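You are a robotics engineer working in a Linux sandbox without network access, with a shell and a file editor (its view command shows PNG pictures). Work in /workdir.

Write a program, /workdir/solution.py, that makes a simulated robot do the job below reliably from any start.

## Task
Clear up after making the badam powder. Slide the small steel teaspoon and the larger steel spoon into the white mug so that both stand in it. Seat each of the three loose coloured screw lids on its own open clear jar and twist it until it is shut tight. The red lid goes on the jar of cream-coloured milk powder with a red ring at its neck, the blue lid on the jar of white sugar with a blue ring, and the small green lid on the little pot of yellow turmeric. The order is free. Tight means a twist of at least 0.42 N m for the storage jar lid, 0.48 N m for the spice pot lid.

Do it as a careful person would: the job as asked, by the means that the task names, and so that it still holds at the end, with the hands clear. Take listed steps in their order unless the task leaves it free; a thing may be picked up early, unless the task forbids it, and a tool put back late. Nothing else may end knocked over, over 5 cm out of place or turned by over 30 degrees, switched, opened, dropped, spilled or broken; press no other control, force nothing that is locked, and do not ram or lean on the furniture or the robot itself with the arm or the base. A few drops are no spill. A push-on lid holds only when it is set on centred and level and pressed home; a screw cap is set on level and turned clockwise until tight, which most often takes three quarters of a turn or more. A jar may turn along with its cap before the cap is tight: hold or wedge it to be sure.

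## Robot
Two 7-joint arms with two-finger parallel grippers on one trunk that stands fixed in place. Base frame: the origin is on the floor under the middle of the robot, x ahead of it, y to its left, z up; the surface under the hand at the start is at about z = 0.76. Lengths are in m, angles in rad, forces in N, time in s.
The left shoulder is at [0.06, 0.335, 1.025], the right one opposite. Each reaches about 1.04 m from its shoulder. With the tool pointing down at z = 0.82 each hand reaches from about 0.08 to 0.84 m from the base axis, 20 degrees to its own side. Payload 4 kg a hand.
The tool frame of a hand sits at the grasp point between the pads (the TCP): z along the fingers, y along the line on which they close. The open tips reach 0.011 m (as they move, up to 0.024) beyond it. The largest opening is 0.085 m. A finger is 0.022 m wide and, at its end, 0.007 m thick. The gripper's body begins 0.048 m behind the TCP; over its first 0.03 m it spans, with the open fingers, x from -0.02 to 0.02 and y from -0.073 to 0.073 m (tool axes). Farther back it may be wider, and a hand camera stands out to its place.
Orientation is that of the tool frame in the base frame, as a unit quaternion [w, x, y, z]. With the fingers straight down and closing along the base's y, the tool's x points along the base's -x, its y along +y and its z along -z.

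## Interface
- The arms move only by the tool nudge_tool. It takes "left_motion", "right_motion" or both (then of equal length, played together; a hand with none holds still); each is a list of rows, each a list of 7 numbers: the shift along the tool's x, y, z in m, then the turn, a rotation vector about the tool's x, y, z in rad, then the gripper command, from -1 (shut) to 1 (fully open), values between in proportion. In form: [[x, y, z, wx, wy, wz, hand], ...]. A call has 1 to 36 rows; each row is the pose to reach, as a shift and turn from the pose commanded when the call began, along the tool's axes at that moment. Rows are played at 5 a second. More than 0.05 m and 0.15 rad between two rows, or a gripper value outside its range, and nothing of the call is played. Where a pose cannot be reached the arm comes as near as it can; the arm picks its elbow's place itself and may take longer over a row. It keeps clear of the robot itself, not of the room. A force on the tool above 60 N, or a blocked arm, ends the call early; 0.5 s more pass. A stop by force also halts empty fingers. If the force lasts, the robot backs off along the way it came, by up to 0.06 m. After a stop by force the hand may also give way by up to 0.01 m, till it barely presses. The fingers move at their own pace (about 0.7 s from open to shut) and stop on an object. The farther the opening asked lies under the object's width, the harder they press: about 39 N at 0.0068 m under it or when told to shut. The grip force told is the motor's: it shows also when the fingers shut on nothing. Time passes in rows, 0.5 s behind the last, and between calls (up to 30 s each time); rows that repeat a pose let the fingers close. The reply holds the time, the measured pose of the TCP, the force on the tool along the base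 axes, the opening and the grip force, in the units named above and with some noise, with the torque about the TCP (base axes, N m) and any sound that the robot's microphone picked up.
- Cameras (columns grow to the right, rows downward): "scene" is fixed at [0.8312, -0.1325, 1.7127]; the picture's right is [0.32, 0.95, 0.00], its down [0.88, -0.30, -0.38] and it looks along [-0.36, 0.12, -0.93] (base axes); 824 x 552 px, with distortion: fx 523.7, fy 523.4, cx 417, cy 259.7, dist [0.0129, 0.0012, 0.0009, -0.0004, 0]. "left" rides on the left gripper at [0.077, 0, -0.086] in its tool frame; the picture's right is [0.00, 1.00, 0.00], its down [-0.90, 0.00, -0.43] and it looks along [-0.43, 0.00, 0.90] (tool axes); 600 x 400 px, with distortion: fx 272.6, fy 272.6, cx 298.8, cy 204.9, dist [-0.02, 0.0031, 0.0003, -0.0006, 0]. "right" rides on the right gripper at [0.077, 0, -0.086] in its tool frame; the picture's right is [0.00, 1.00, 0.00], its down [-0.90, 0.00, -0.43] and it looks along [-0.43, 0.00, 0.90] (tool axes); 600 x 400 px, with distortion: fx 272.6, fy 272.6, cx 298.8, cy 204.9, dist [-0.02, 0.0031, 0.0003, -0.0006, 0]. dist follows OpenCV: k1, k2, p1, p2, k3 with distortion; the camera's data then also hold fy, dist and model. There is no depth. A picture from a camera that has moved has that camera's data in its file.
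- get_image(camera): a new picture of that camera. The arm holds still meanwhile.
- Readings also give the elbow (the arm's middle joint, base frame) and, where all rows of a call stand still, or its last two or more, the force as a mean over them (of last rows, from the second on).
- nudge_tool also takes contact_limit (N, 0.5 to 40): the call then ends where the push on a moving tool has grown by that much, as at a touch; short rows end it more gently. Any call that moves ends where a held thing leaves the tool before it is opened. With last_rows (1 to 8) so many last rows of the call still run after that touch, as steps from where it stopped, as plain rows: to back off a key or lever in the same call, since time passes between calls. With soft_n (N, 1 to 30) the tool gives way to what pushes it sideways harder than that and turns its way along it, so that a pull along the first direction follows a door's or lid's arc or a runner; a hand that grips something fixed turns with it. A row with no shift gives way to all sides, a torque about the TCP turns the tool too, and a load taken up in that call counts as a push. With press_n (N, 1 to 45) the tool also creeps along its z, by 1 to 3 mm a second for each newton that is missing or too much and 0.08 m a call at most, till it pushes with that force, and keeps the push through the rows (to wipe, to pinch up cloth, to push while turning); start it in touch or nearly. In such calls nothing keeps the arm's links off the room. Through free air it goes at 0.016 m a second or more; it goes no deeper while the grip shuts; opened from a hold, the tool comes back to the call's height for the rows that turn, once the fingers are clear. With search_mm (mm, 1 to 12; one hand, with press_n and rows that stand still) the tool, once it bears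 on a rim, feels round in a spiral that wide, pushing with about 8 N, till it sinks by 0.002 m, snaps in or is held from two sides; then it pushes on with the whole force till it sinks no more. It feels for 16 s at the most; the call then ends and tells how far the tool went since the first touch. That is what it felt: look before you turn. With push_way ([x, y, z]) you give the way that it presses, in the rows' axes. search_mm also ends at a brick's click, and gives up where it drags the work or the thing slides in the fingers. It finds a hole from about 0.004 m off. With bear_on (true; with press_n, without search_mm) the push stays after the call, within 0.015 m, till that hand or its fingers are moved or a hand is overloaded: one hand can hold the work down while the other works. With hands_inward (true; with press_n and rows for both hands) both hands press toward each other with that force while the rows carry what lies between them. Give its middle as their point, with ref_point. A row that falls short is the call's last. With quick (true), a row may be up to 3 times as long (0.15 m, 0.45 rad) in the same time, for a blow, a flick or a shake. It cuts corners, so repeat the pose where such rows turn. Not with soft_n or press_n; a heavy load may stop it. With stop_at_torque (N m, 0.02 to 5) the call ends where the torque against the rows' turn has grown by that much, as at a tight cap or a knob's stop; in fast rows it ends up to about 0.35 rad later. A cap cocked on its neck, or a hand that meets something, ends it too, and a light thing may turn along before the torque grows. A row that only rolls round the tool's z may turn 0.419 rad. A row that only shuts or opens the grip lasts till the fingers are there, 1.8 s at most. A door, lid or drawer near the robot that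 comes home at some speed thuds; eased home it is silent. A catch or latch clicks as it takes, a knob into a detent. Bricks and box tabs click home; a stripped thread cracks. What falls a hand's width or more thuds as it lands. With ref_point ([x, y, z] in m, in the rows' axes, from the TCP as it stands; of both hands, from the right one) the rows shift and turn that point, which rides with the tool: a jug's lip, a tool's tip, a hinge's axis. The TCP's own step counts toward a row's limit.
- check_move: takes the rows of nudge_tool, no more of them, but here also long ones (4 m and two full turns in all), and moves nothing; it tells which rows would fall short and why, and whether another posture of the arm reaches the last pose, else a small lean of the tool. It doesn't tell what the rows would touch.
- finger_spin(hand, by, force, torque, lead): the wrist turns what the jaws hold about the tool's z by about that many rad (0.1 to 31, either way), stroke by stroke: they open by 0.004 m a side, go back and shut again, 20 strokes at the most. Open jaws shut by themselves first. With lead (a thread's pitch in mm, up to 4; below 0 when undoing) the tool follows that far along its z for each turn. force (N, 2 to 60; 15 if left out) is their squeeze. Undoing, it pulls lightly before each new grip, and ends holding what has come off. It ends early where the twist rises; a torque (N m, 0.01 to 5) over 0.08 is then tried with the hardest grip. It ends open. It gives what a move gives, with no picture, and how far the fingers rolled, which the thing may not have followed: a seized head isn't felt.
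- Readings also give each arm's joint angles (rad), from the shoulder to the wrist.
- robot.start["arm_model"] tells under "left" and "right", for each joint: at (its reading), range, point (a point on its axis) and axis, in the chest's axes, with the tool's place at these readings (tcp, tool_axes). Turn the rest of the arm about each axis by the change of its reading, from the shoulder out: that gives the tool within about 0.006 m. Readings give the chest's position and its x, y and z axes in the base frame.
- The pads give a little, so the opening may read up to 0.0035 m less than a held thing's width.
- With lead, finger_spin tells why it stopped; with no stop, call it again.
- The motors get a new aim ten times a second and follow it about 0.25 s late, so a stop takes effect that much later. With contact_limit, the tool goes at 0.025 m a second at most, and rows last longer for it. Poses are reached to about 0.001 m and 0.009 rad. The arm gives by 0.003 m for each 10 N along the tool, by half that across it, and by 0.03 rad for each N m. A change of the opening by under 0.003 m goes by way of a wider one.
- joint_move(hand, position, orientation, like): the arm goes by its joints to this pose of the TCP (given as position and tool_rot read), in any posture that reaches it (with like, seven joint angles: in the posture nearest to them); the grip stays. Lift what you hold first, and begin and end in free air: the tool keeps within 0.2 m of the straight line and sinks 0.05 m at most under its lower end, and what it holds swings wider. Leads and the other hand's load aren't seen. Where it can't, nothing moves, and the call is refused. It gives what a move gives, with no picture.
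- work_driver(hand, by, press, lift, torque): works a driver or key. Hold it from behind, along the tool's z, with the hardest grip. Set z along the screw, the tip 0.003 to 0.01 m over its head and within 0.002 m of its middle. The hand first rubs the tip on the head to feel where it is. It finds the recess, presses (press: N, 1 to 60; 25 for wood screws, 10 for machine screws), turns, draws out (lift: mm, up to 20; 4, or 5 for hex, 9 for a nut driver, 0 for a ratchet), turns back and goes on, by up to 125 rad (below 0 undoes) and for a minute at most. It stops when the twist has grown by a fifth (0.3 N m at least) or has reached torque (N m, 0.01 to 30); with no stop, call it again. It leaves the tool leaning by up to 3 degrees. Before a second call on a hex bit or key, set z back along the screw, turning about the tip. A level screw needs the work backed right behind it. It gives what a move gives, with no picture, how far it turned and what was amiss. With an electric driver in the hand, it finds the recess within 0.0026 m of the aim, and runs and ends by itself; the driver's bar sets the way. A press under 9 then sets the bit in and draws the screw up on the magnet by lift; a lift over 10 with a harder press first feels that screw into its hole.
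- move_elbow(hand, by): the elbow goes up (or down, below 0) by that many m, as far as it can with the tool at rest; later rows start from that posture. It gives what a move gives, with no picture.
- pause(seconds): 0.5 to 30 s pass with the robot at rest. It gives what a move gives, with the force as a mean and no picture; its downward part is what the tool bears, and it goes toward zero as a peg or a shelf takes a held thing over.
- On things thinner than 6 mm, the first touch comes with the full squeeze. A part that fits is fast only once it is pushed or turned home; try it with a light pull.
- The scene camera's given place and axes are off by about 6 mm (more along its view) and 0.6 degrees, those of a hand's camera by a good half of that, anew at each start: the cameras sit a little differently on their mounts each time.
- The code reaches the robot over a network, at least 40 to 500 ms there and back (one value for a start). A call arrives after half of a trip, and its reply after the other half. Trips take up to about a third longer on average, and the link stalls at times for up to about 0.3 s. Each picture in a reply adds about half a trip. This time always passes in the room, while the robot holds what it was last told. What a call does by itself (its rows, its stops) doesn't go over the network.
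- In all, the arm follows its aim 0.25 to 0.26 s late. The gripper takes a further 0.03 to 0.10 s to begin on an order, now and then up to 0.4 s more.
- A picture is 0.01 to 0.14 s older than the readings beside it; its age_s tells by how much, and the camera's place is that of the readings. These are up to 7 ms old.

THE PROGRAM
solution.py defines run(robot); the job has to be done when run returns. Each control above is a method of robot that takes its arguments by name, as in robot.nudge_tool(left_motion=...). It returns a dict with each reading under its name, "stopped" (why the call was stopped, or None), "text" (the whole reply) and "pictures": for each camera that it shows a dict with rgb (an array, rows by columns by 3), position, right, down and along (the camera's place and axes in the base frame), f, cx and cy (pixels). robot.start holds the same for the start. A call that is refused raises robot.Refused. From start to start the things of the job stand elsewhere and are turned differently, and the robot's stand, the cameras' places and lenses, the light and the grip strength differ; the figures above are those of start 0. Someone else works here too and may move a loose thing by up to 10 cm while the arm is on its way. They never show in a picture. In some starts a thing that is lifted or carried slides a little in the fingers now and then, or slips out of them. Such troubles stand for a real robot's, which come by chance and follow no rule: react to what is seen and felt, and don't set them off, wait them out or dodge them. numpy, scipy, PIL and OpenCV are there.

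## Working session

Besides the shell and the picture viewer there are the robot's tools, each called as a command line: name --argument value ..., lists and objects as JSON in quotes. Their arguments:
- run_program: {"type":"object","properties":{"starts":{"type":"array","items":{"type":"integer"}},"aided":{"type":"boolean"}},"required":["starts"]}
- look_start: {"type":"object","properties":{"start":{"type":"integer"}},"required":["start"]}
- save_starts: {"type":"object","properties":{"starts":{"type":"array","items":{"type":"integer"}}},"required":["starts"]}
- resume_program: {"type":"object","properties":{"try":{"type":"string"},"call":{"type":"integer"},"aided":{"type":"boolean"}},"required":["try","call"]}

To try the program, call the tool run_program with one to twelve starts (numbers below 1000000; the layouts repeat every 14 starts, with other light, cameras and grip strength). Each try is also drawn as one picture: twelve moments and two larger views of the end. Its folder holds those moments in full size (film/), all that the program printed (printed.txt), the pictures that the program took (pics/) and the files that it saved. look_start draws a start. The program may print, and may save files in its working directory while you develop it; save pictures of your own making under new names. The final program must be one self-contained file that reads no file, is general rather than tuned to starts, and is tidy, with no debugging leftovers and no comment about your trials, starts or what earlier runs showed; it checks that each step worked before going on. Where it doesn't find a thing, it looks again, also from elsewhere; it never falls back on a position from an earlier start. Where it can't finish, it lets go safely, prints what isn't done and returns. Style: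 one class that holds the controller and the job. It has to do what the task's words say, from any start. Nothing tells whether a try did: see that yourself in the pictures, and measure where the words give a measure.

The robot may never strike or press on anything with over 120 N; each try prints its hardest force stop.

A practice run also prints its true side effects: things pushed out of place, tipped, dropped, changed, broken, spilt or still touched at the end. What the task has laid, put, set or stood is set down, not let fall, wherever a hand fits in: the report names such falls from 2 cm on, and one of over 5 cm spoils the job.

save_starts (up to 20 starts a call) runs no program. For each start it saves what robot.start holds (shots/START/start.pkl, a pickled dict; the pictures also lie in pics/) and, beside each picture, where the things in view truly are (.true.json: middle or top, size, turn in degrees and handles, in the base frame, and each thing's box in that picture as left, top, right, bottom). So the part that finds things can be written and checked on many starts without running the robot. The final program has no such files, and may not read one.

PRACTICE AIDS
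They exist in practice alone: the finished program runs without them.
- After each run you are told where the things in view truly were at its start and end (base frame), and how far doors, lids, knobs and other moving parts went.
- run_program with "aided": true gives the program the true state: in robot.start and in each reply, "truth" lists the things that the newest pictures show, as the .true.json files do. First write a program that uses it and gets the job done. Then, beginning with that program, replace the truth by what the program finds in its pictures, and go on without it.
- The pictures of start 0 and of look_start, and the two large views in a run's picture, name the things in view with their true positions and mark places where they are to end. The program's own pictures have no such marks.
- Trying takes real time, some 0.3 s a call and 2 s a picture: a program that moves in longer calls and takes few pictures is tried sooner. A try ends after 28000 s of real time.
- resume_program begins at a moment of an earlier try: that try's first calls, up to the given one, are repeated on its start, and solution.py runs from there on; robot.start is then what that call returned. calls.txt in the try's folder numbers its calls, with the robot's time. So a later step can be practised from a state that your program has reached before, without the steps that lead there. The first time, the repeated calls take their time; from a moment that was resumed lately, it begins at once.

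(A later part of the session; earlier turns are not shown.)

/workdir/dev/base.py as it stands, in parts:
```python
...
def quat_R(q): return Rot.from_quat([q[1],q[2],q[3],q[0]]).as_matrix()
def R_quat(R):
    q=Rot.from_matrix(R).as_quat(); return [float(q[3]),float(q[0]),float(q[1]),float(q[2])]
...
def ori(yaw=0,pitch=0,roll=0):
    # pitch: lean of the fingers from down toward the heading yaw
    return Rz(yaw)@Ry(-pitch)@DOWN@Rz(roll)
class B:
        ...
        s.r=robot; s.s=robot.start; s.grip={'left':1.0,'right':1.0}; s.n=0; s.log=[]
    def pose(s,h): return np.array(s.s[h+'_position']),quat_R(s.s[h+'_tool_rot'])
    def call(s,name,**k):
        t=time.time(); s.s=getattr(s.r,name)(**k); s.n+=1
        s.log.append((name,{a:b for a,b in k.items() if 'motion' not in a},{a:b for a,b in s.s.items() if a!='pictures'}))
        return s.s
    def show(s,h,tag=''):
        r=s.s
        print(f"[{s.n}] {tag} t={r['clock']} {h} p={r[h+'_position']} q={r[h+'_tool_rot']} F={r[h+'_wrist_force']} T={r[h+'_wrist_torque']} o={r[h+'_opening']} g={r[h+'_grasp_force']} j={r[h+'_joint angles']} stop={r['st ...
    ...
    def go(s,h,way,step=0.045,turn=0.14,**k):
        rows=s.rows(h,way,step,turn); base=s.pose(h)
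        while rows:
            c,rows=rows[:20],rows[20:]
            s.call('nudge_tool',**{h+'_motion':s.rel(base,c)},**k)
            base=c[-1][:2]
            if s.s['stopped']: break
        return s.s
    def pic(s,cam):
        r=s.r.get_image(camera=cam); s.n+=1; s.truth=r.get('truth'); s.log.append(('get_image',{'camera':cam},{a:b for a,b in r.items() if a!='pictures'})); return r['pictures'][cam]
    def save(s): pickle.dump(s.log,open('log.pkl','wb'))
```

View /tmp/m.png

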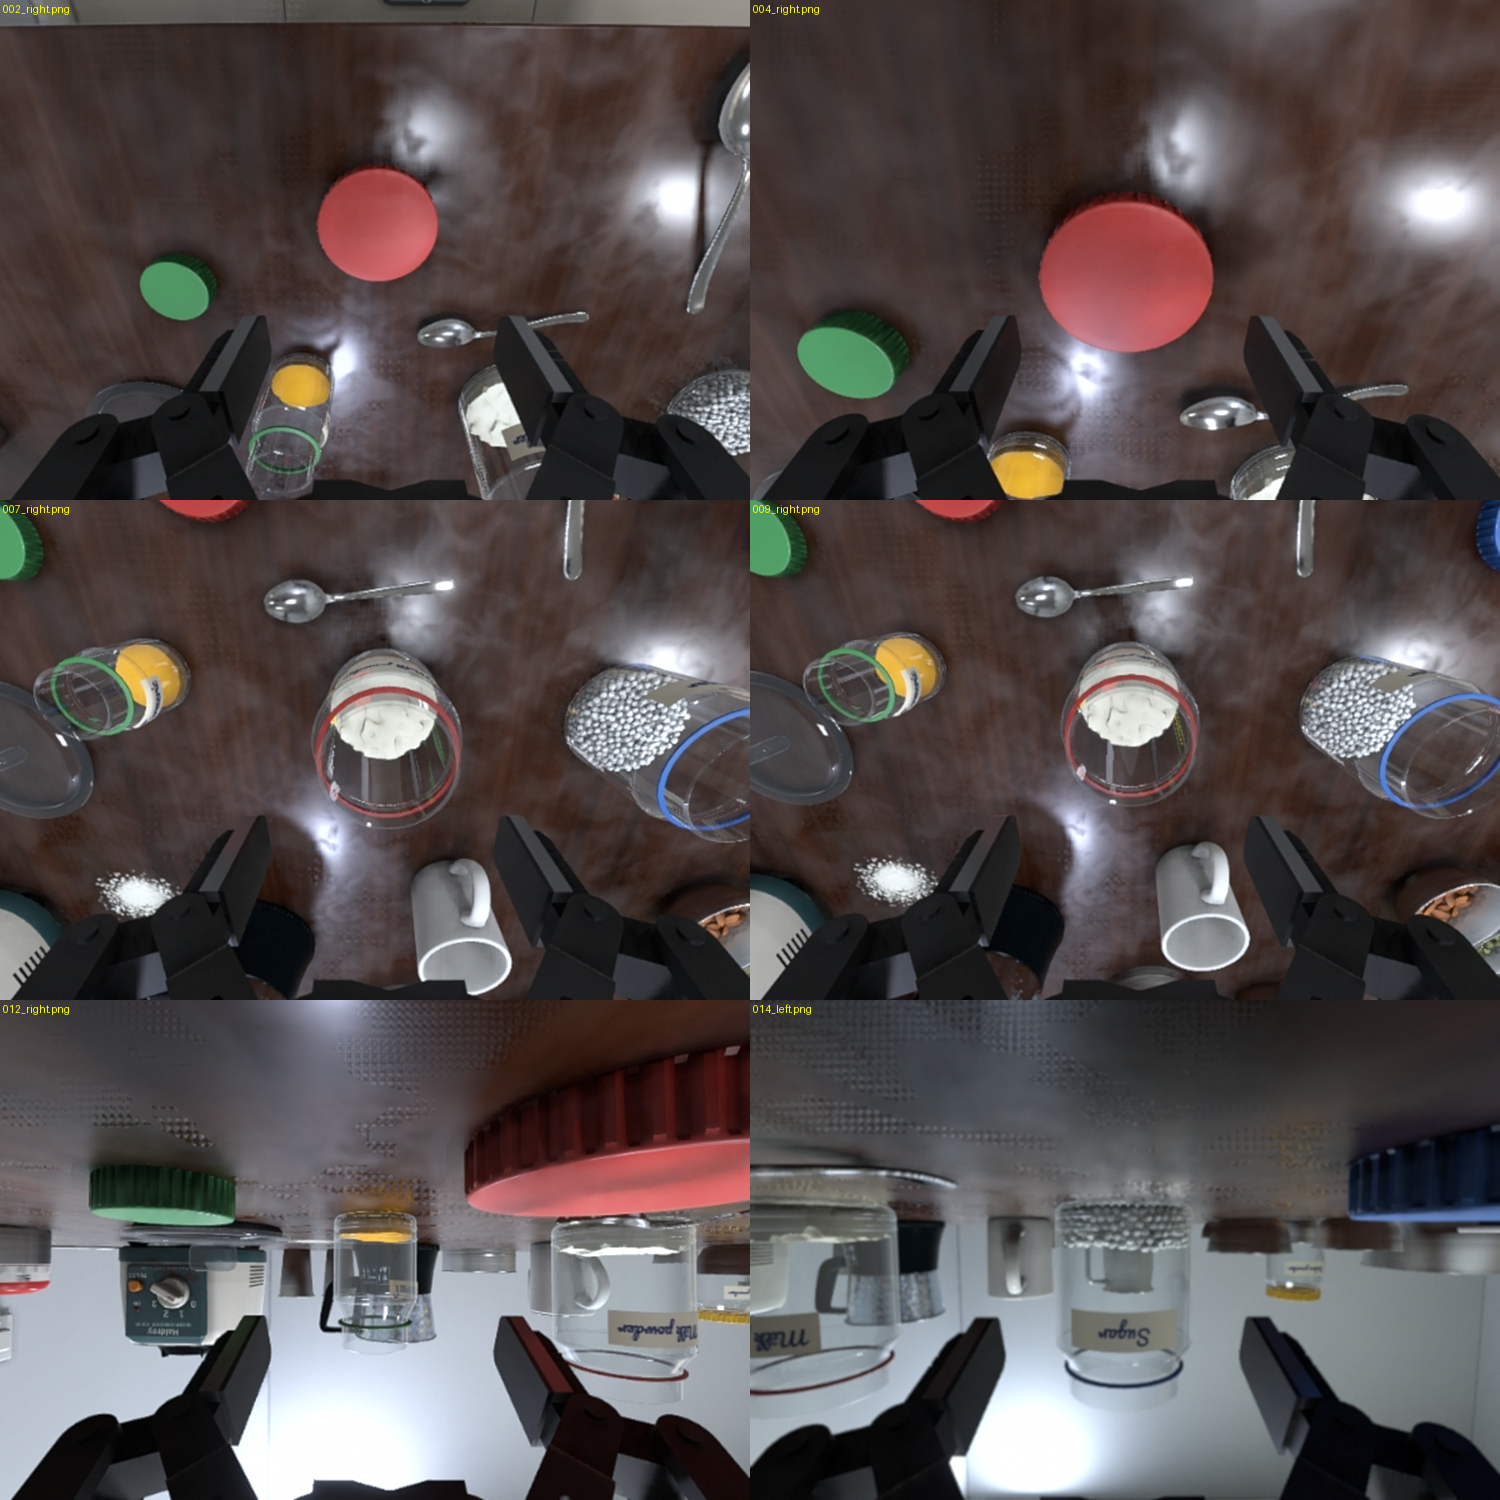

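View /workdir/runs/003_start0/film.png

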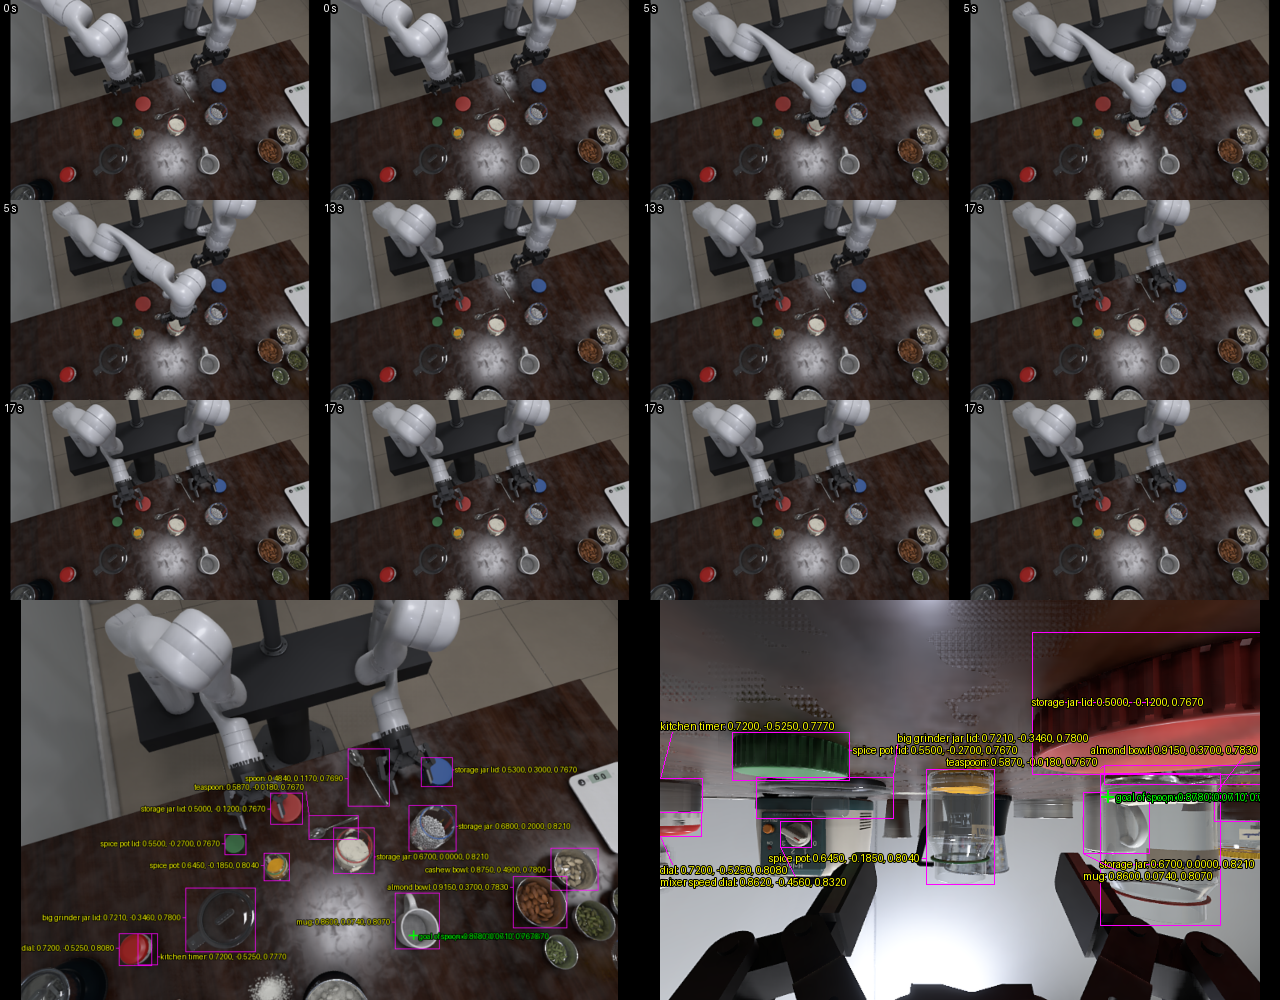

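```bash
cd /workdir; cat > dev/cam.py <<'E'
import numpy as np, cv2, json
from PIL import Image
np.set_printoptions(precision=4, suppress=True, linewidth=170)
def load(f):
    c=json.load(open(f.replace('.png','.json')))
    for k in ['position','right','down','along','dist']: c[k]=np.array(c[k],float)
    c['rgb']=np.array(Image.open(f).convert('RGB')); return c
def proj(c,P):
    P=np.asarray(P,float); d=P-c['position']
    z=d@c['along']; x=d@c['right']/z; y=d@c['down']/z
    k1,k2,p1,p2,k3=c['dist']; r2=x*x+y*y; s=1+k1*r2+k2*r2*r2+k3*r2**3
    xd=x*s+2*p1*x*y+p2*(r2+2*x*x); yd=y*s+p1*(r2+2*y*y)+2*p2*x*y
    return np.stack([c['f']*xd+c['cx'],c['fy']*yd+c['cy']],-1)
def ray(c,uv):
    K=np.array([[c['f'],0,c['cx']],[0,c['fy'],c['cy']],[0,0,1]])
    n=cv2.undistortPoints(np.asarray(uv,float).reshape(-1,1,2),K,c['dist']).reshape(-1,2)
    return n[:,:1]*c['right']+n[:,1:]*c['down']+c['along']
def plane(c,uv,z):
    r=ray(c,uv); return c['position']+r*((z-c['position'][2])/r[:,2:3])
E
cat > /tmp/a.py <<'E'
import sys; sys.path.insert(0,'dev')
from cam import *
outs=[]
for f,ctr in [('runs/003_start0/pics/014_left.png',(0.68,0.2)),('runs/003_start0/pics/012_right.png',(0.645,-0.185))]:
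    c=load(f); print(c['position'])
    s=6000
    ys=np.arange(-0.06,0.06,1/s); zs=np.arange(0.90,0.745,-1/s)
    Y,Z=np.meshgrid(ys,zs); P=np.stack([np.full_like(Y,ctr[0]),Y+ctr[1],Z],-1)
    uv=proj(c,P).astype(np.float32)
    im=cv2.remap(c['rgb'],uv[...,0],uv[...,1],cv2.INTER_CUBIC)
    im=cv2.createCLAHE(3,(3,3)).apply(cv2.cvtColor(im,cv2.COLOR_RGB2GRAY)); im=cv2.cvtColor(im,cv2.COLOR_GRAY2RGB)
    for z in np.arange(0.76,0.9,0.01):
        r=int((0.9-z)*s); cv2.line(im,(0,r),(40,r),(255,0,0),1); cv2.putText(im,'%.2f'%z,(40,r+4),0,0.4,(255,0,0))
    for y in np.arange(-0.05,0.051,0.01):
        q=int((y+0.06)*s); cv2.line(im,(q,0),(q,40),(255,0,0),1)
    outs.append(im)
Image.fromarray(np.hstack(outs)).save('/tmp/m.png')
E
python3 /tmp/a.py
```

```text
[0.4526 0.1998 0.7794]
[ 0.4186 -0.1828  0.7958]
```

View /tmp/m.png

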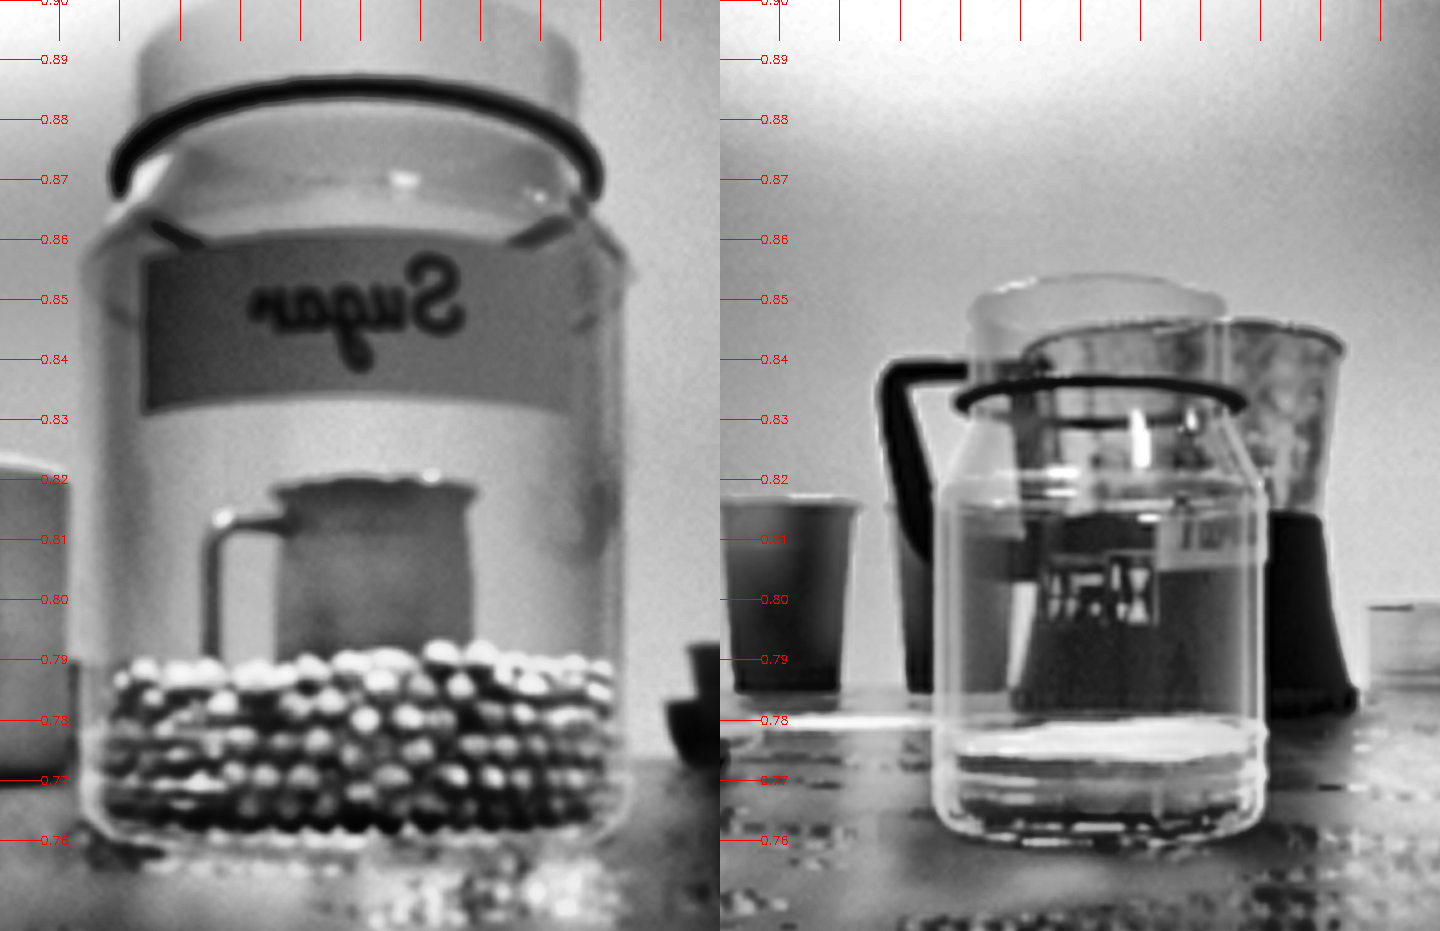

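```bash
cd /workdir; cat >> dev/base.py <<'E'
    def exact(s,h,p,R,n=3):
        for i in range(n):
            s.go(h,[(p,R),(p,R),(p,R)])
            q,Q=s.pose(h)
            if np.linalg.norm(q-p)<0.0004: break
    def tr(s,name,near=None):
        L=[t for t in s.s.get('truth',[]) if t['name']==name and 'centre' in t]
        if not L: return None
        if near is not None: L.sort(key=lambda t:np.linalg.norm(np.array(t['centre'][:2])-near[:2]))
        return L[0]
    def brief(s,h,tag='',things=()):
        r=s.s; p,R=s.pose(h)
        yaw=np.degrees(np.arctan2(-R[1,0],-R[0,0]))
        out=f"[{s.n}] {tag} t={r['clock']} p={r[h+'_position']} yaw={yaw:.0f} F={r[h+'_wrist_force']} T={r[h+'_wrist_torque']} o={r[h+'_opening']} g={r[h+'_grasp_force']} j7={r[h+'_joint angles'][6]}"
        for n,near in things:
            t=s.tr(n,np.array(near))
            if t: out+=f" | {t['centre']} y{t['yaw']} t{t['tilt']}"
        if r['stopped']: out+=' STOP '+r['stopped']
        known=['stopped','text','clock','truth','pictures']
        ex={k:v for k,v in r.items() if k not in known and not k.startswith(('left_','right_','chest','left joints','right joints'))}
        if ex: out+=' '+str(ex)
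        print(out)
E
cat > dev/e2.py <<'E'
def run(robot):
    b=B(robot); h='right'
    L=np.array([0.45,-0.12]); J=np.array([0.62,0.0])
    th=[('storage jar lid',J+[-0.08,-0.06]),('storage jar',J)]
    b.go('left',[([0.40,0.40,1.05],ori())])
    b.go(h,[([*L,0.80],ori(0.3))]); b.brief(h,'over',th)
    b.go(h,[(None,None)]*3); b.brief(h,'settled',th)
    b.exact(h,np.array([*L,0.795]),ori(0.3)); b.brief(h,'exact',th)
    b.pic(h); b.pic('scene')
    b.go(h,[([*L,0.774],None)],contact_limit=5); b.brief(h,'down',th)
    b.go(h,[(None,None,-1)]); b.brief(h,'shut',th)
    b.pic(h)
    b.go(h,[([*L,0.82],None)]); b.brief(h,'lift',th)
    b.pic(h)
    b.go(h,[([*L,0.91],None),([*J,0.91],ori(0.3))]); b.brief(h,'over jar',th)
    b.exact(h,np.array([*J,0.905]),ori(0.3)); b.brief(h,'exact',th)
    b.pic(h); b.pic('scene')
    b.go(h,[([*J,0.87],None)],contact_limit=4); b.brief(h,'touch',th)
    b.pic(h)
    b.go(h,[(None,None)]*4,press_n=10); b.brief(h,'press',th)
    for i in range(12):
        rows=[[0,0,0,0,0,0.1*k,-1] for k in (1,2,3,4,4,4)]
        b.call('nudge_tool',right_motion=rows,press_n=10 if i<8 else 30,stop_at_torque=0.7); b.brief(h,'turn',th)
        if b.s['stopped']: break
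    print(b.s['text'])
    b.pic(h); b.pic('scene')
    b.save()
E
cat dev/base.py dev/e2.py > solution.py
```

```text
(no output)
```

run_program --starts '[3]' --aided true

```text
start 3: the program ran to its end; ended at 43 s after 35 calls; force stops 0; side effects: milk powder jar is still touched; milk powder jar/cap is still touched; picture: runs/004_start3/film.png
truly, at the start (base frame, m): teaspoon middle [0.378, 0.178, 0.767], turned -135.0 degrees; mug top [0.862, 0.039, 0.767], turned 120.0 degrees; spoon middle [0.356, 0.368, 0.769], turned -87.0 degrees; storage jar middle [0.62, 0.0, 0.821], turned -90.0 degrees; storage jar middle [0.63, 0.2, 0.821], turned -90.0 degrees; spice pot middle [0.586, -0.149, 0.804], turned -52.0 degrees; storage jar lid middle [0.48, 0.3, 0.767], turned -90.0 degrees; storage jar lid middle [0.45, -0.12, 0.767], turned -90.0 degrees; spice pot lid middle [0.5, -0.27, 0.767], turned -90.0 degrees; big grinder jar lid middle [0.671, -0.346, 0.78], turned -70.0 degrees
truly, at the end (base frame, m): teaspoon middle [0.378, 0.178, 0.767], turned -135.0 degrees; mug top [0.862, 0.039, 0.767], turned 120.0 degrees; spoon middle [0.356, 0.368, 0.769], turned -87.0 degrees; storage jar middle [0.626, 0.003, 0.821], turned -152.0 degrees; storage jar middle [0.63, 0.2, 0.821], turned -90.0 degrees; spice pot middle [0.586, -0.149, 0.804], turned -52.0 degrees; storage jar lid middle [0.626, 0.003, 0.88], turned 2.0 degrees; mug middle [0.853, 0.054, 0.807], turned 120.0 degrees; storage jar lid middle [0.48, 0.3, 0.767], turned -90.0 degrees; spice pot lid middle [0.5, -0.27, 0.767], turned -90.0 degrees; big grinder jar middle [0.92, -0.177, 0.833], turned -90.0 degrees; big grinder jar lid middle [0.671, -0.346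, 0.78], turned -70.0 degrees; kitchen scale tare button middle [0.634, 0.645, 0.779], slid to -0.0 (shut 0.0, open 0.002); almond bowl middle [0.865, 0.37, 0.783], turned -90.0 degrees
truly, parts that move: kitchen scale tare button slides from 0 (shut) to 2 (open) mm: -0 at the start, -0 to -0 on the way, -0 at the end
2.7, 9.9] T=[-0.28, 0.29, 0.08] o=0.0807 g=24.8 j7=1.203 | [0.621, -0.001, 0.881] y178.0 t0 | [0.621, -0.001, 0.822] y-99.0 t0
[26] turn t=30.1 p=[0.6209, -0.001, 0.8873] yaw=-98 F=[-0.7, -2.0, 10.2] T=[-0.06, 0.34, 0.07] o=0.0807 g=24.5 j7=0.836 | [0.621, 0.0, 0.881] y156.0 t0 | [0.621, -0.001, 0.822] y-100.0 t0
[27] turn t=31.9 p=[0.6207, -0.0008, 0.887] yaw=-120 F=[1.2, -1.9, 10.8] T=[-0.04, 0.24, 0.06] o=0.0807 g=24.7 j7=0.469 | [0.621, 0.0, 0.881] y133.0 t0 | [0.621, -0.001, 0.822] y-100.0 t0
[28] turn t=33.6 p=[0.6203, 0.0016, 0.8868] yaw=-143 F=[-1.5, 0.2, 9.2] T=[0.12, 0.11, 0.07] o=0.0807 g=24.6 j7=0.103 | [0.621, 0.002, 0.88] y110.0 t0 | [0.621, 0.002, 0.821] y-108.0 t0
[29] turn t=35.4 p=[0.6202, 0.0018, 0.8865] yaw=-166 F=[-2.0, 0.2, 10.2] T=[0.1, 0.1, 0.05] o=0.0807 g=24.8 j7=-0.264 | [0.621, 0.002, 0.88] y87.0 t0 | [0.621, 0.002, 0.821] y-108.0 t0
[30] turn t=37.1 p=[0.6227, 0.0028, 0.881] yaw=171 F=[-1.4, -1.1, 24.3] T=[-0.08, 0.02, -0.03] o=0.0807 g=24.2 j7=-0.637 | [0.622, 0.003, 0.88] y66.0 t0 | [0.622, 0.003, 0.821] y-111.0 t0
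[31] turn t=38.9 p=[0.6242, 0.0024, 0.8743] yaw=148 F=[0.4, -0.7, 27.8] T=[-0.39, 0.17, 0.11] o=0.0797 g=22.9 j7=-0.998 | [0.623, 0.003, 0.88] y45.0 t0 | [0.623, 0.003, 0.821] y-114.0 t0
[32] turn t=40.6 p=[0.625, 0.0017, 0.8688] yaw=125 F=[0.5, -1.6, 28.8] T=[-0.17, 0.14, 0.2] o=0.0812 g=25.0 j7=-1.36 | [0.625, 0.003, 0.88] y24.0 t0 | [0.625, 0.003, 0.821] y-130.0 t0
[33] turn t=42.4 p=[0.6253, 0.0022, 0.868] yaw=103 F=[1.1, -2.1, 30.6] T=[-0.19, 0.12, 0.15] o=0.0816 g=24.9 j7=-1.723 | [0.626, 0.003, 0.88] y2.0 t0 | [0.626, 0.003, 0.821] y-152.0 t0
clock: 42.4
left_position: [0.398, 0.3995, 1.0476]
left_tool_rot: [0.0, 0.0, 1.0, 0.0]
left_wrist_force: [0.1, -0.1, -1.0]
left_mean force: [-0.3, 0.1, 0.29]
left_wrist_torque: [0.03, 0.0, -0.03]
left_opening: 0.0854
left_grasp_force: 0.1
left_joint angles: [-1.166, 0.791, -1.847, 1.721, 0.757, 1.658, 2.436]
left_elbow: [0.163, 0.6061, 1.3248]
right_position: [0.6253, 0.0022, 0.868]
right_tool_rot: [-0.011, 0.78, -0.625, 0.008]
right_wrist_force: [1.1, -2.1, 30.6]
right_mean force: [0.34, -1.62, 29.68]
right_wrist_torque: [-0.19, 0.12, 0.15]
right_opening: 0.0816
right_grasp_force: 24.9
right_joint angles: [0.674, 0.979, 0.38, 0.894, -0.321, 1.293, -1.723]
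right_elbow: [0.3376, -0.1163, 1.2564]
right joints allow a turn about the tool's z of: [1.571, -5.236]
chest position: [-0.0006, 0.0002, 1.0248]
chest axes: [[1.0, 0.0, 0.0006], [0.0, 1.0, 0.0], [-0.0006, 0.0, 1.0]]
```

```bash
cd /workdir; cat runs/004*/printed.txt | head -32 | cut -c1-330
```

```text
[2] over t=3.7 p=[0.4506, -0.12, 0.7999] yaw=17 F=[0.3, -1.4, 0.5] T=[-0.01, 0.01, -0.01] o=0.0854 g=0.1 j7=2.449 | [0.45, -0.12, 0.767] y-90.0 t0 | [0.62, 0.0, 0.821] y-90.0 t0
[3] settled t=4.8 p=[0.4504, -0.1199, 0.7997] yaw=17 F=[-0.5, 0.2, -0.4] T=[0.02, 0.02, 0.02] o=0.0854 g=0.0 j7=2.449 | [0.45, -0.12, 0.767] y-90.0 t0 | [0.62, 0.0, 0.821] y-90.0 t0
[5] exact t=7.9 p=[0.4503, -0.1198, 0.795] yaw=17 F=[0.8, -0.3, 0.6] T=[-0.03, 0.01, -0.05] o=0.0854 g=0.1 j7=2.442 | [0.45, -0.12, 0.767] y-90.0 t0 | [0.62, 0.0, 0.821] y-90.0 t0
[8] down t=9.7 p=[0.4505, -0.12, 0.7738] yaw=17 F=[0.1, 0.6, -0.1] T=[0.0, -0.01, -0.02] o=0.0854 g=0.1 j7=2.416 | [0.45, -0.12, 0.767] y-90.0 t0 | [0.62, 0.0, 0.821] y-90.0 t0
[9] shut t=11.2 p=[0.4505, -0.1201, 0.7743] yaw=17 F=[0.7, -0.2, 0.1] T=[-0.01, 0.03, 0.01] o=0.0807 g=24.8 j7=2.416 | [0.45, -0.12, 0.768] y-90.0 t0 | [0.62, 0.0, 0.821] y-90.0 t0
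[11] lift t=12.2 p=[0.449, -0.12, 0.821] yaw=17 F=[0.9, 0.3, 0.4] T=[0.01, 0.0, 0.05] o=0.0807 g=24.5 j7=2.482 | [0.449, -0.12, 0.814] y-90.0 t0 | [0.62, 0.0, 0.821] y-90.0 t0
[13] over jar t=14.5 p=[0.6229, 0.0001, 0.9081] yaw=17 F=[0.3, 0.8, -0.4] T=[0.03, -0.02, 0.01] o=0.0807 g=25.2 j7=2.698 | [0.622, 0.0, 0.902] y-90.0 t0 | [0.62, 0.0, 0.821] y-90.0 t0
[16] exact t=18.0 p=[0.6197, 0.0003, 0.9055] yaw=17 F=[0.4, -0.1, 0.2] T=[0.01, 0.01, 0.0] o=0.0807 g=24.7 j7=2.688 | [0.619, 0.0, 0.899] y-90.0 t1 | [0.62, 0.0, 0.821] y-90.0 t0
[19] touch t=19.9 p=[0.6197, -0.0003, 0.8886] yaw=17 F=[0.1, 0.4, 0.4] T=[-0.01, -0.03, -0.03] o=0.0807 g=24.8 j7=2.681 | [0.619, 0.0, 0.882] y-90.0 t1 | [0.619, 0.0, 0.822] y-90.0 t1 STOP stopped in row 1 (right hand): the force on the tool changed by as much as was asked; the commanded pose now lies on the row's line, as far a
[21] press t=21.3 p=[0.6202, 0.0006, 0.8884] yaw=17 F=[-1.3, 1.0, 10.7] T=[-0.29, 0.07, -0.03] o=0.0807 g=24.6 j7=2.676 | [0.62, 0.0, 0.882] y-90.0 t0 | [0.619, 0.001, 0.821] y-90.0 t0
[22] turn t=23.1 p=[0.6222, -0.0004, 0.8881] yaw=-6 F=[0.4, -0.4, 9.7] T=[-0.21, 0.05, 0.03] o=0.0807 g=25.2 j7=2.302 | [0.622, 0.0, 0.882] y-113.0 t0 | [0.622, 0.0, 0.821] y-96.0 t0
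[23] turn t=24.8 p=[0.6219, -0.0007, 0.888] yaw=-29 F=[1.7, -1.8, 9.4] T=[-0.31, 0.11, 0.05] o=0.0807 g=24.4 j7=1.937 | [0.621, 0.0, 0.882] y-136.0 t0 | [0.622, 0.0, 0.822] y-98.0 t0
[24] turn t=26.6 p=[0.6212, -0.0011, 0.888] yaw=-51 F=[1.2, -1.9, 10.3] T=[-0.35, 0.16, 0.08] o=0.0807 g=24.7 j7=1.573 | [0.621, -0.001, 0.881] y-159.0 t0 | [0.621, 0.0, 0.822] y-98.0 t0
[25] turn t=28.4 p=[0.6209, -0.0012, 0.8876] yaw=-74 F=[0.5, -2.7, 9.9] T=[-0.28, 0.29, 0.08] o=0.0807 g=24.8 j7=1.203 | [0.621, -0.001, 0.881] y178.0 t0 | [0.621, -0.001, 0.822] y-99.0 t0
[26] turn t=30.1 p=[0.6209, -0.001, 0.8873] yaw=-98 F=[-0.7, -2.0, 10.2] T=[-0.06, 0.34, 0.07] o=0.0807 g=24.5 j7=0.836 | [0.621, 0.0, 0.881] y156.0 t0 | [0.621, -0.001, 0.822] y-100.0 t0
[27] turn t=31.9 p=[0.6207, -0.0008, 0.887] yaw=-120 F=[1.2, -1.9, 10.8] T=[-0.04, 0.24, 0.06] o=0.0807 g=24.7 j7=0.469 | [0.621, 0.0, 0.881] y133.0 t0 | [0.621, -0.001, 0.822] y-100.0 t0
[28] turn t=33.6 p=[0.6203, 0.0016, 0.8868] yaw=-143 F=[-1.5, 0.2, 9.2] T=[0.12, 0.11, 0.07] o=0.0807 g=24.6 j7=0.103 | [0.621, 0.002, 0.88] y110.0 t0 | [0.621, 0.002, 0.821] y-108.0 t0
[29] turn t=35.4 p=[0.6202, 0.0018, 0.8865] yaw=-166 F=[-2.0, 0.2, 10.2] T=[0.1, 0.1, 0.05] o=0.0807 g=24.8 j7=-0.264 | [0.621, 0.002, 0.88] y87.0 t0 | [0.621, 0.002, 0.821] y-108.0 t0
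[30] turn t=37.1 p=[0.6227, 0.0028, 0.881] yaw=171 F=[-1.4, -1.1, 24.3] T=[-0.08, 0.02, -0.03] o=0.0807 g=24.2 j7=-0.637 | [0.622, 0.003, 0.88] y66.0 t0 | [0.622, 0.003, 0.821] y-111.0 t0
[31] turn t=38.9 p=[0.6242, 0.0024, 0.8743] yaw=148 F=[0.4, -0.7, 27.8] T=[-0.39, 0.17, 0.11] o=0.0797 g=22.9 j7=-0.998 | [0.623, 0.003, 0.88] y45.0 t0 | [0.623, 0.003, 0.821] y-114.0 t0
[32] turn t=40.6 p=[0.625, 0.0017, 0.8688] yaw=125 F=[0.5, -1.6, 28.8] T=[-0.17, 0.14, 0.2] o=0.0812 g=25.0 j7=-1.36 | [0.625, 0.003, 0.88] y24.0 t0 | [0.625, 0.003, 0.821] y-130.0 t0
[33] turn t=42.4 p=[0.6253, 0.0022, 0.868] yaw=103 F=[1.1, -2.1, 30.6] T=[-0.19, 0.12, 0.15] o=0.0816 g=24.9 j7=-1.723 | [0.626, 0.003, 0.88] y2.0 t0 | [0.626, 0.003, 0.821] y-152.0 t0
clock: 42.4
left_position: [0.398, 0.3995, 1.0476]
left_tool_rot: [0.0, 0.0, 1.0, 0.0]
left_wrist_force: [0.1, -0.1, -1.0]
left_mean force: [-0.3, 0.1, 0.29]
left_wrist_torque: [0.03, 0.0, -0.03]
left_opening: 0.0854
left_grasp_force: 0.1
left_joint angles: [-1.166, 0.791, -1.847, 1.721, 0.757, 1.658, 2.436]
left_elbow: [0.163, 0.6061, 1.3248]
```

```bash
cd /workdir; cat > dev/e3.py <<'E'
def run(robot):
    b=B(robot)
    P=np.array([0.5,-0.15,0.98])
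    b.go('right',[(P,ori())]); b.exact('right',P,ori(),1)
    R=ori(-np.pi/2,np.pi/2+0.44,np.pi)
    r=robot.joint_move(hand='left',position=[0.5,0.08,1.06],orientation=R_quat(R)); b.s=r; b.show('left')
    for k,(yaw,g) in enumerate([(0,1),(-np.pi/2,1),(-np.pi/2,0.2),(-np.pi/2,-1),(-np.pi,-1),(-1.5*np.pi,1)]):
        b.go('right',[(P,ori(yaw),g)]+[(None,None)]*4); b.show('right')
        b.pic('left')
        if k in(0,2,3): b.pic('right')
    b.pic('scene')
    b.save()
E
cat dev/base.py dev/e3.py > solution.py
```

```text
(no output)
```

run_program --starts '[3]'

```text
start 3: the program crashed; ended at 2 s after 3 calls; force stops 0; side effects: none; picture: runs/005_start3/film.png
truly, at the start (base frame, m): teaspoon middle [0.378, 0.178, 0.767], turned -135.0 degrees; mug top [0.862, 0.039, 0.767], turned 120.0 degrees; spoon middle [0.356, 0.368, 0.769], turned -87.0 degrees; storage jar middle [0.62, 0.0, 0.821], turned -90.0 degrees; storage jar middle [0.63, 0.2, 0.821], turned -90.0 degrees; spice pot middle [0.586, -0.149, 0.804], turned -52.0 degrees; storage jar lid middle [0.48, 0.3, 0.767], turned -90.0 degrees; storage jar lid middle [0.45, -0.12, 0.767], turned -90.0 degrees; spice pot lid middle [0.5, -0.27, 0.767], turned -90.0 degrees; big grinder jar lid middle [0.671, -0.346, 0.78], turned -70.0 degrees
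truly, at the end (base frame, m): teaspoon middle [0.378, 0.178, 0.767], turned -135.0 degrees; mug top [0.862, 0.039, 0.767], turned 120.0 degrees; spoon middle [0.356, 0.368, 0.769], turned -87.0 degrees; storage jar middle [0.62, 0.0, 0.821], turned -90.0 degrees; storage jar middle [0.63, 0.2, 0.821], turned -90.0 degrees; spice pot middle [0.586, -0.149, 0.804], turned -52.0 degrees; storage jar lid middle [0.45, -0.12, 0.767], turned -90.0 degrees; spice pot lid middle [0.5, -0.27, 0.767], turned -90.0 degrees; storage jar lid middle [0.48, 0.3, 0.767], turned -90.0 degrees; big grinder jar lid middle [0.671, -0.346, 0.78], turned -70.0 degrees; mug middle [0.853, 0.054, 0.807], turned 120.0 degrees; big grinder jar middle [0.92, -0.177, 0.833], turned -90.0 degrees; dial middle [0.67, -0.525, 0.808], turned to 0.0 degrees (shut 0.0, open 355.0)
truly, parts that move: dial turns from 0 (shut) to 355 (open) degrees: 0 at the start, 0 to 0 on the way, 0 at the end
Traceback (most recent call last):
  File "solution.py", line 77, in run
    r=robot.joint_move(hand='left',position=[0.5,0.08,1.06],orientation=R_quat(R)); b.s=r; b.show('left')
Refused: it found no way there; nothing moved
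```

```bash
cd /workdir; ls runs/005*/pics/*.png
```

```text
runs/005_start3/pics/000_left.png
runs/005_start3/pics/000_right.png
runs/005_start3/pics/000_scene.png
```

```bash
cd /workdir; cat > dev/kin.py <<'E'
import numpy as np
def rotm(a,t):
    K=np.array([[0,-a[2],a[1]],[a[2],0,-a[0]],[-a[1],a[0],0]]); return np.eye(3)+np.sin(t)*K+(1-np.cos(t))*K@K
class Arm:
    def __init__(s,m,chest):
        s.at=np.array(m['at']); s.lim=np.array(m['range']); s.pt=np.array(m['point'])+chest; s.ax=np.array(m['axis']); s.ax/=np.linalg.norm(s.ax,axis=1)[:,None]
        s.tcp=np.array(m['tcp'])+chest; s.R=np.array(m['tool_axes']).T
    def fk(s,q):
        R=np.eye(3); t=np.zeros(3); P=[];A=[]
        for i in range(7):
            P.append(R@s.pt[i]+t); A.append(R@s.ax[i])
            M=rotm(s.ax[i],q[i]-s.at[i]); t=t+R@(s.pt[i]-M@s.pt[i]); R=R@M
        return R@s.tcp+t,R@s.R,np.array(P),np.array(A)
    def ik(s,p,R,q,it=80,margin=0.03):
        from scipy.spatial.transform import Rotation as Rot
        q=np.array(q,float)
        for k in range(it):
            x,Q,P,A=s.fk(q)
            e=np.r_[p-x,0.3*Rot.from_matrix(R@Q.T).as_rotvec()]
            if np.linalg.norm(e)<2e-4: return q,True
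            J=np.vstack([np.cross(A,x-P).T,0.3*A.T])
            free=np.ones(7,bool)
            for _ in range(3):
                Jf=J*free; dq=Jf.T@np.linalg.solve(Jf@Jf.T+1e-4*np.eye(6),e)
                bad=((q<=s.lim[:,0]+margin)&(dq<0))|((q>=s.lim[:,1]-margin)&(dq>0))
                if not bad.any(): break
                free&=~bad
            dq*=min(1,0.3/max(1e-9,np.abs(dq).max()))
            q=np.clip(q+dq,s.lim[:,0]+margin,s.lim[:,1]-margin)
        return q,False
E
cat > /tmp/a.py <<'E'
import sys,pickle; sys.path.insert(0,'dev')
from kin import *; from base import *
st=pickle.load(open('shots/3/start.pkl','rb'))
A={h:Arm(st['arm_model'][h],np.array(st['chest position'])) for h in ['left','right']}
log=pickle.load(open('runs/004_start3/log.pkl','rb'))
for n,k,r in log[::5]:
    if n=='get_image': continue
    x,Q,P,_=A['right'].fk(r['right_joint angles']); print(x-r['right_position'],Rot.from_matrix(Q.T@quat_R(r['right_tool_rot'])).as_rotvec(),P[3]-r['right_elbow'])
rng=np.random.default_rng(0)
def sols(h,p,R,n=30):
    out=[]
    for i in range(n):
        q0=rng.uniform(A[h].lim[:,0],A[h].lim[:,1])*0.8 if i else A[h].at
        q,ok=A[h].ik(np.array(p),R,q0)
        if ok: out.append(q)
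    return out
for h in A:
    x,Q,P,Ax=A[h].fk(np.zeros(7)); print(h,x,'\n',Q,'\n',P,'\n',Ax)
for p,R in [([0.5,0.08,1.06],ori(-np.pi/2,np.pi/2+0.44,np.pi)),([0.55,0.08,1.0],ori(-1.0,np.pi/2,np.pi)),([0.6,0.0,0.835],ori(-0.5,np.pi/2,np.pi)),([0.6,0.0,0.835],ori(0,np.pi/2,np.pi)),([0.6,-0.2,0.805],ori(-0.5,1.4,np.pi))]:
    print(p)
    for q in sols('left',p,R,12): print('  ',q.round(2),A['left'].fk(q)[2][3].round(2))
E
python3 /tmp/a.py
```

```text
[ 0.0002 -0.0004 -0.0002] [-0.0003  0.0007 -0.0013] [-0.      0.0013 -0.0013]
[-0.0004  0.0003 -0.0003] [ 0.0003  0.0005 -0.0005] [ 0.0003 -0.0013 -0.0014]
[-0.0003  0.0003 -0.    ] [ 0.0028 -0.0022 -0.0014] [0.0016 0.0014 0.0013]
[0.     0.0001 0.0003] [-0.0006  0.0018  0.0007] [-0.0016 -0.0003 -0.0006]
[-0.0004  0.0004 -0.0006] [-0.0005  0.0002  0.0028] [-0.0026 -0.0006 -0.0026]
[ 0.0006 -0.0005 -0.0004] [ 0.0009 -0.0004  0.0013] [ 0.002   0.003  -0.0011]
left [0.06   0.3287 2.0693] 
 [[-1.     -0.0001 -0.0001]
 [ 0.0001 -1.      0.    ]
 [-0.0001  0.      1.    ]] 
 [[0.06   0.33   0.8963]
 [0.0599 0.3354 1.0247]
 [0.06   0.3418 1.2351]
 [0.06   0.3354 1.4455]
 [0.06   0.329  1.6539]
 [0.06   0.3288 1.7598]
 [0.0601 0.3287 1.9272]] 
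 [[ 0.      0.     -1.    ]
 [ 0.0001  1.      0.    ]
 [-0.      0.0001  1.    ]
 [ 0.      1.     -0.    ]
 [ 0.      0.0001  1.    ]
 [ 0.0001  1.     -0.    ]
 [-0.0001  0.      1.    ]]
right [ 0.0602 -0.3285  2.0693] 
 [[-1.     -0.0001  0.0001]
 [ 0.0001 -1.      0.0001]
 [ 0.0001  0.0001  1.    ]] 
 [[ 0.06   -0.33    0.8963]
 [ 0.06   -0.3354  1.0247]
 [ 0.06   -0.3418  1.2351]
 [ 0.0601 -0.3354  1.4454]
 [ 0.0601 -0.3289  1.6538]
 [ 0.0602 -0.3289  1.7598]
 [ 0.0602 -0.3286  1.9272]] 
 [[ 0.      0.      1.    ]
 [ 0.0001  1.      0.    ]
 [-0.0001 -0.     -1.    ]
 [ 0.0001  1.     -0.0001]
 [-0.0002 -0.0001 -1.    ]
 [ 0.      1.     -0.0001]
 [-0.0001 -0.0001 -1.    ]]
[0.5, 0.08, 1.06]
   [-0.79  1.9  -1.58  1.82 -0.32  0.64  2.06] [0.33 0.62 0.89]
   [ 2.29 -1.87  1.62  1.88  2.75 -0.66 -1.02] [0.33 0.63 0.91]
   [-0.53  1.23 -0.71  1.83 -1.31  1.41  2.81] [0.4  0.54 1.17]
   [-0.09  1.05 -0.02  1.85 -1.61  2.    2.87] [0.42 0.37 1.23]
   [-0.46  1.18 -0.59  1.83 -1.37  1.52  2.84] [0.4  0.51 1.19]
   [-0.59  1.29 -0.81  1.83  1.89 -1.31 -0.36] [0.39 0.56 1.15]
   [-0.73  2.17 -1.92  1.82  0.37  0.64  1.44] [0.31 0.57 0.79]
[0.55, 0.08, 1.0]
   [-0.84  1.66 -1.5   2.25  0.12 -0.41  1.56] [0.33 0.65 0.99]
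   [-0.83  1.81 -1.64  2.25 -0.31 -0.44  2.06] [0.33 0.64 0.93]
   [ 0.17  0.83  0.28  2.28 -2.14  1.72  2.99] [0.37 0.28 1.31]
   [ 2.25 -1.58  1.72  2.3   0.35 -0.43  1.31] [0.33 0.65 1.03]
   [-0.84  1.77 -1.6   2.25  2.95  0.42 -1.21] [0.33 0.65 0.95]
   [-2.75 -0.93 -2.46  2.26  0.97 -1.99 -0.35] [0.37 0.19 1.27]
   [ 2.37 -2.17  1.12  2.3   2.26  0.75 -0.34] [0.32 0.57 0.79]
   [-0.28  0.85 -0.33  2.26  1.05 -1.33  0.08] [0.36 0.42 1.3 ]
   [ 2.94 -0.82  3.01  2.28  1.12 -1.46  0.  ] [0.36 0.38 1.31]
[0.6, 0.0, 0.835]
   [-0.26  1.95 -1.16  2.08  0.55 -1.44  1.42] [0.44 0.44 0.88]
   [ 1.55  2.04  1.3   2.13 -0.52 -1.14 -1.61] [ 0.08 -0.04  0.83]
   [ 0.54  1.3  -0.06  2.1  -0.06 -1.84  0.05] [0.41 0.13 1.14]
   [ 1.59  2.17  1.4   2.13 -0.49 -1.05 -1.78] [ 0.06 -0.01  0.78]
   [-1.71 -1.9  -1.93  2.08 -0.51 -1.24 -1.43] [ 0.1  -0.06  0.88]
   [-2.74 -1.31  3.    2.11  0.06 -1.84  0.15] [0.43 0.15 1.13]
   [-1.65 -2.06 -1.79  2.08 -0.5  -1.12 -1.64] [ 0.08 -0.04  0.82]
   [ 1.29  1.6   0.87  2.13 -0.5  -1.49 -1.01] [ 0.18 -0.07  1.01]
   [ 1.01  1.39  0.51  2.12 -0.36 -1.7  -0.58] [ 0.29 -0.02  1.1 ]
[0.6, 0.0, 0.835]
   [1.14 1.28 0.24 1.88 2.08 1.37 3.02] [ 0.23 -0.04  1.14]
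   [1.13 1.28 0.23 1.88 2.09 1.38 3.02] [ 0.24 -0.03  1.14]
   [ 0.15  2.16 -1.52  1.84  0.63 -1.98  1.68] [0.41 0.29 0.8 ]
   [ 1.81  1.97  1.38  1.9  -0.74 -0.15 -1.27] [-0.02 -0.05  0.85]
   [1.81 1.98 1.39 1.9  2.47 0.14 1.79] [-0.02 -0.04  0.85]
   [ 1.02  1.27  0.09  1.87 -1.   -1.5  -0.05] [ 0.27 -0.01  1.15]
   [-1.37 -2.1  -1.61  1.84  0.55 -0.12 -2.64] [-0.02 -0.02  0.81]
   [ 1.83  2.12  1.52  1.9  -2.44  0.14  0.33] [-0.02 -0.02  0.8 ]
   [ 1.82  2.04  1.44  1.9  -0.11 -0.1  -1.94] [-0.02 -0.03  0.83]
   [ 0.15  2.17 -1.52  1.84 -2.51  1.97 -1.45] [0.41 0.29 0.79]
   [1.13 1.28 0.23 1.88 2.09 1.38 3.02] [ 0.24 -0.03  1.14]
   [-1.45 -1.8  -1.93  1.85 -1.14 -0.36 -0.72] [-0.   -0.07  0.93]
[0.6, -0.2, 0.805]
   [ 0.42  1.52 -0.89  1.65 -0.12 -1.45  0.9 ] [0.45 0.17 1.05]
   [-2.16 -1.24 -3.02  1.67 -0.45 -1.14  0.  ] [ 0.27 -0.01  1.16]
   [ 0.36  1.61 -1.02  1.65 -0.04 -1.46  1.03] [0.46 0.19 1.01]
   [ 0.28  2.16 -1.75  1.65 -2.77  1.35 -1.34] [0.4  0.25 0.79]
   [ 0.27  2.11 -1.67  1.64  0.34 -1.37  1.73] [0.41 0.25 0.81]
   [-2.94 -2.14  1.47  1.7   0.35 -1.36  1.77] [0.41 0.25 0.8 ]
   [-1.51 -2.17 -1.31  1.64  0.26 -0.55 -2.45] [ 0.03 -0.01  0.78]
   [-1.98 -1.28 -2.75  1.66  2.64  1.02  2.92] [ 0.2  -0.05  1.14]
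```

```bash
cd /workdir; cat > dev/e3.py <<'E'
def run(robot):
    b=B(robot)
    P=np.array([0.55,-0.15,0.98])
    b.go('right',[(P,ori())]); b.exact('right',P,ori(),1)
    b.go('left',[([0.55,0.2,1.04],ori(1.0)),([0.55,0.2,1.04],ori(-1.0,0,np.pi)),([0.55,0.15,1.02],ori(-1.0,np.pi/2,np.pi)),([0.55,0.06,1.03],ori(-np.pi/2,np.pi/2+0.2,np.pi))]); b.show('left')
    for k,(yaw,g) in enumerate([(0,1),(-np.pi/2,1),(-np.pi/2,0.2),(-np.pi/2,-1),(-np.pi,-1),(-1.5*np.pi,1)]):
        b.go('right',[(P,ori(yaw),g)]+[(None,None)]*4); b.show('right')
        b.pic('left')
        if k in(0,2,3): b.pic('right')
    b.pic('scene')
    b.save()
E
cat dev/base.py dev/e3.py > solution.py
```

```text
(no output)
```

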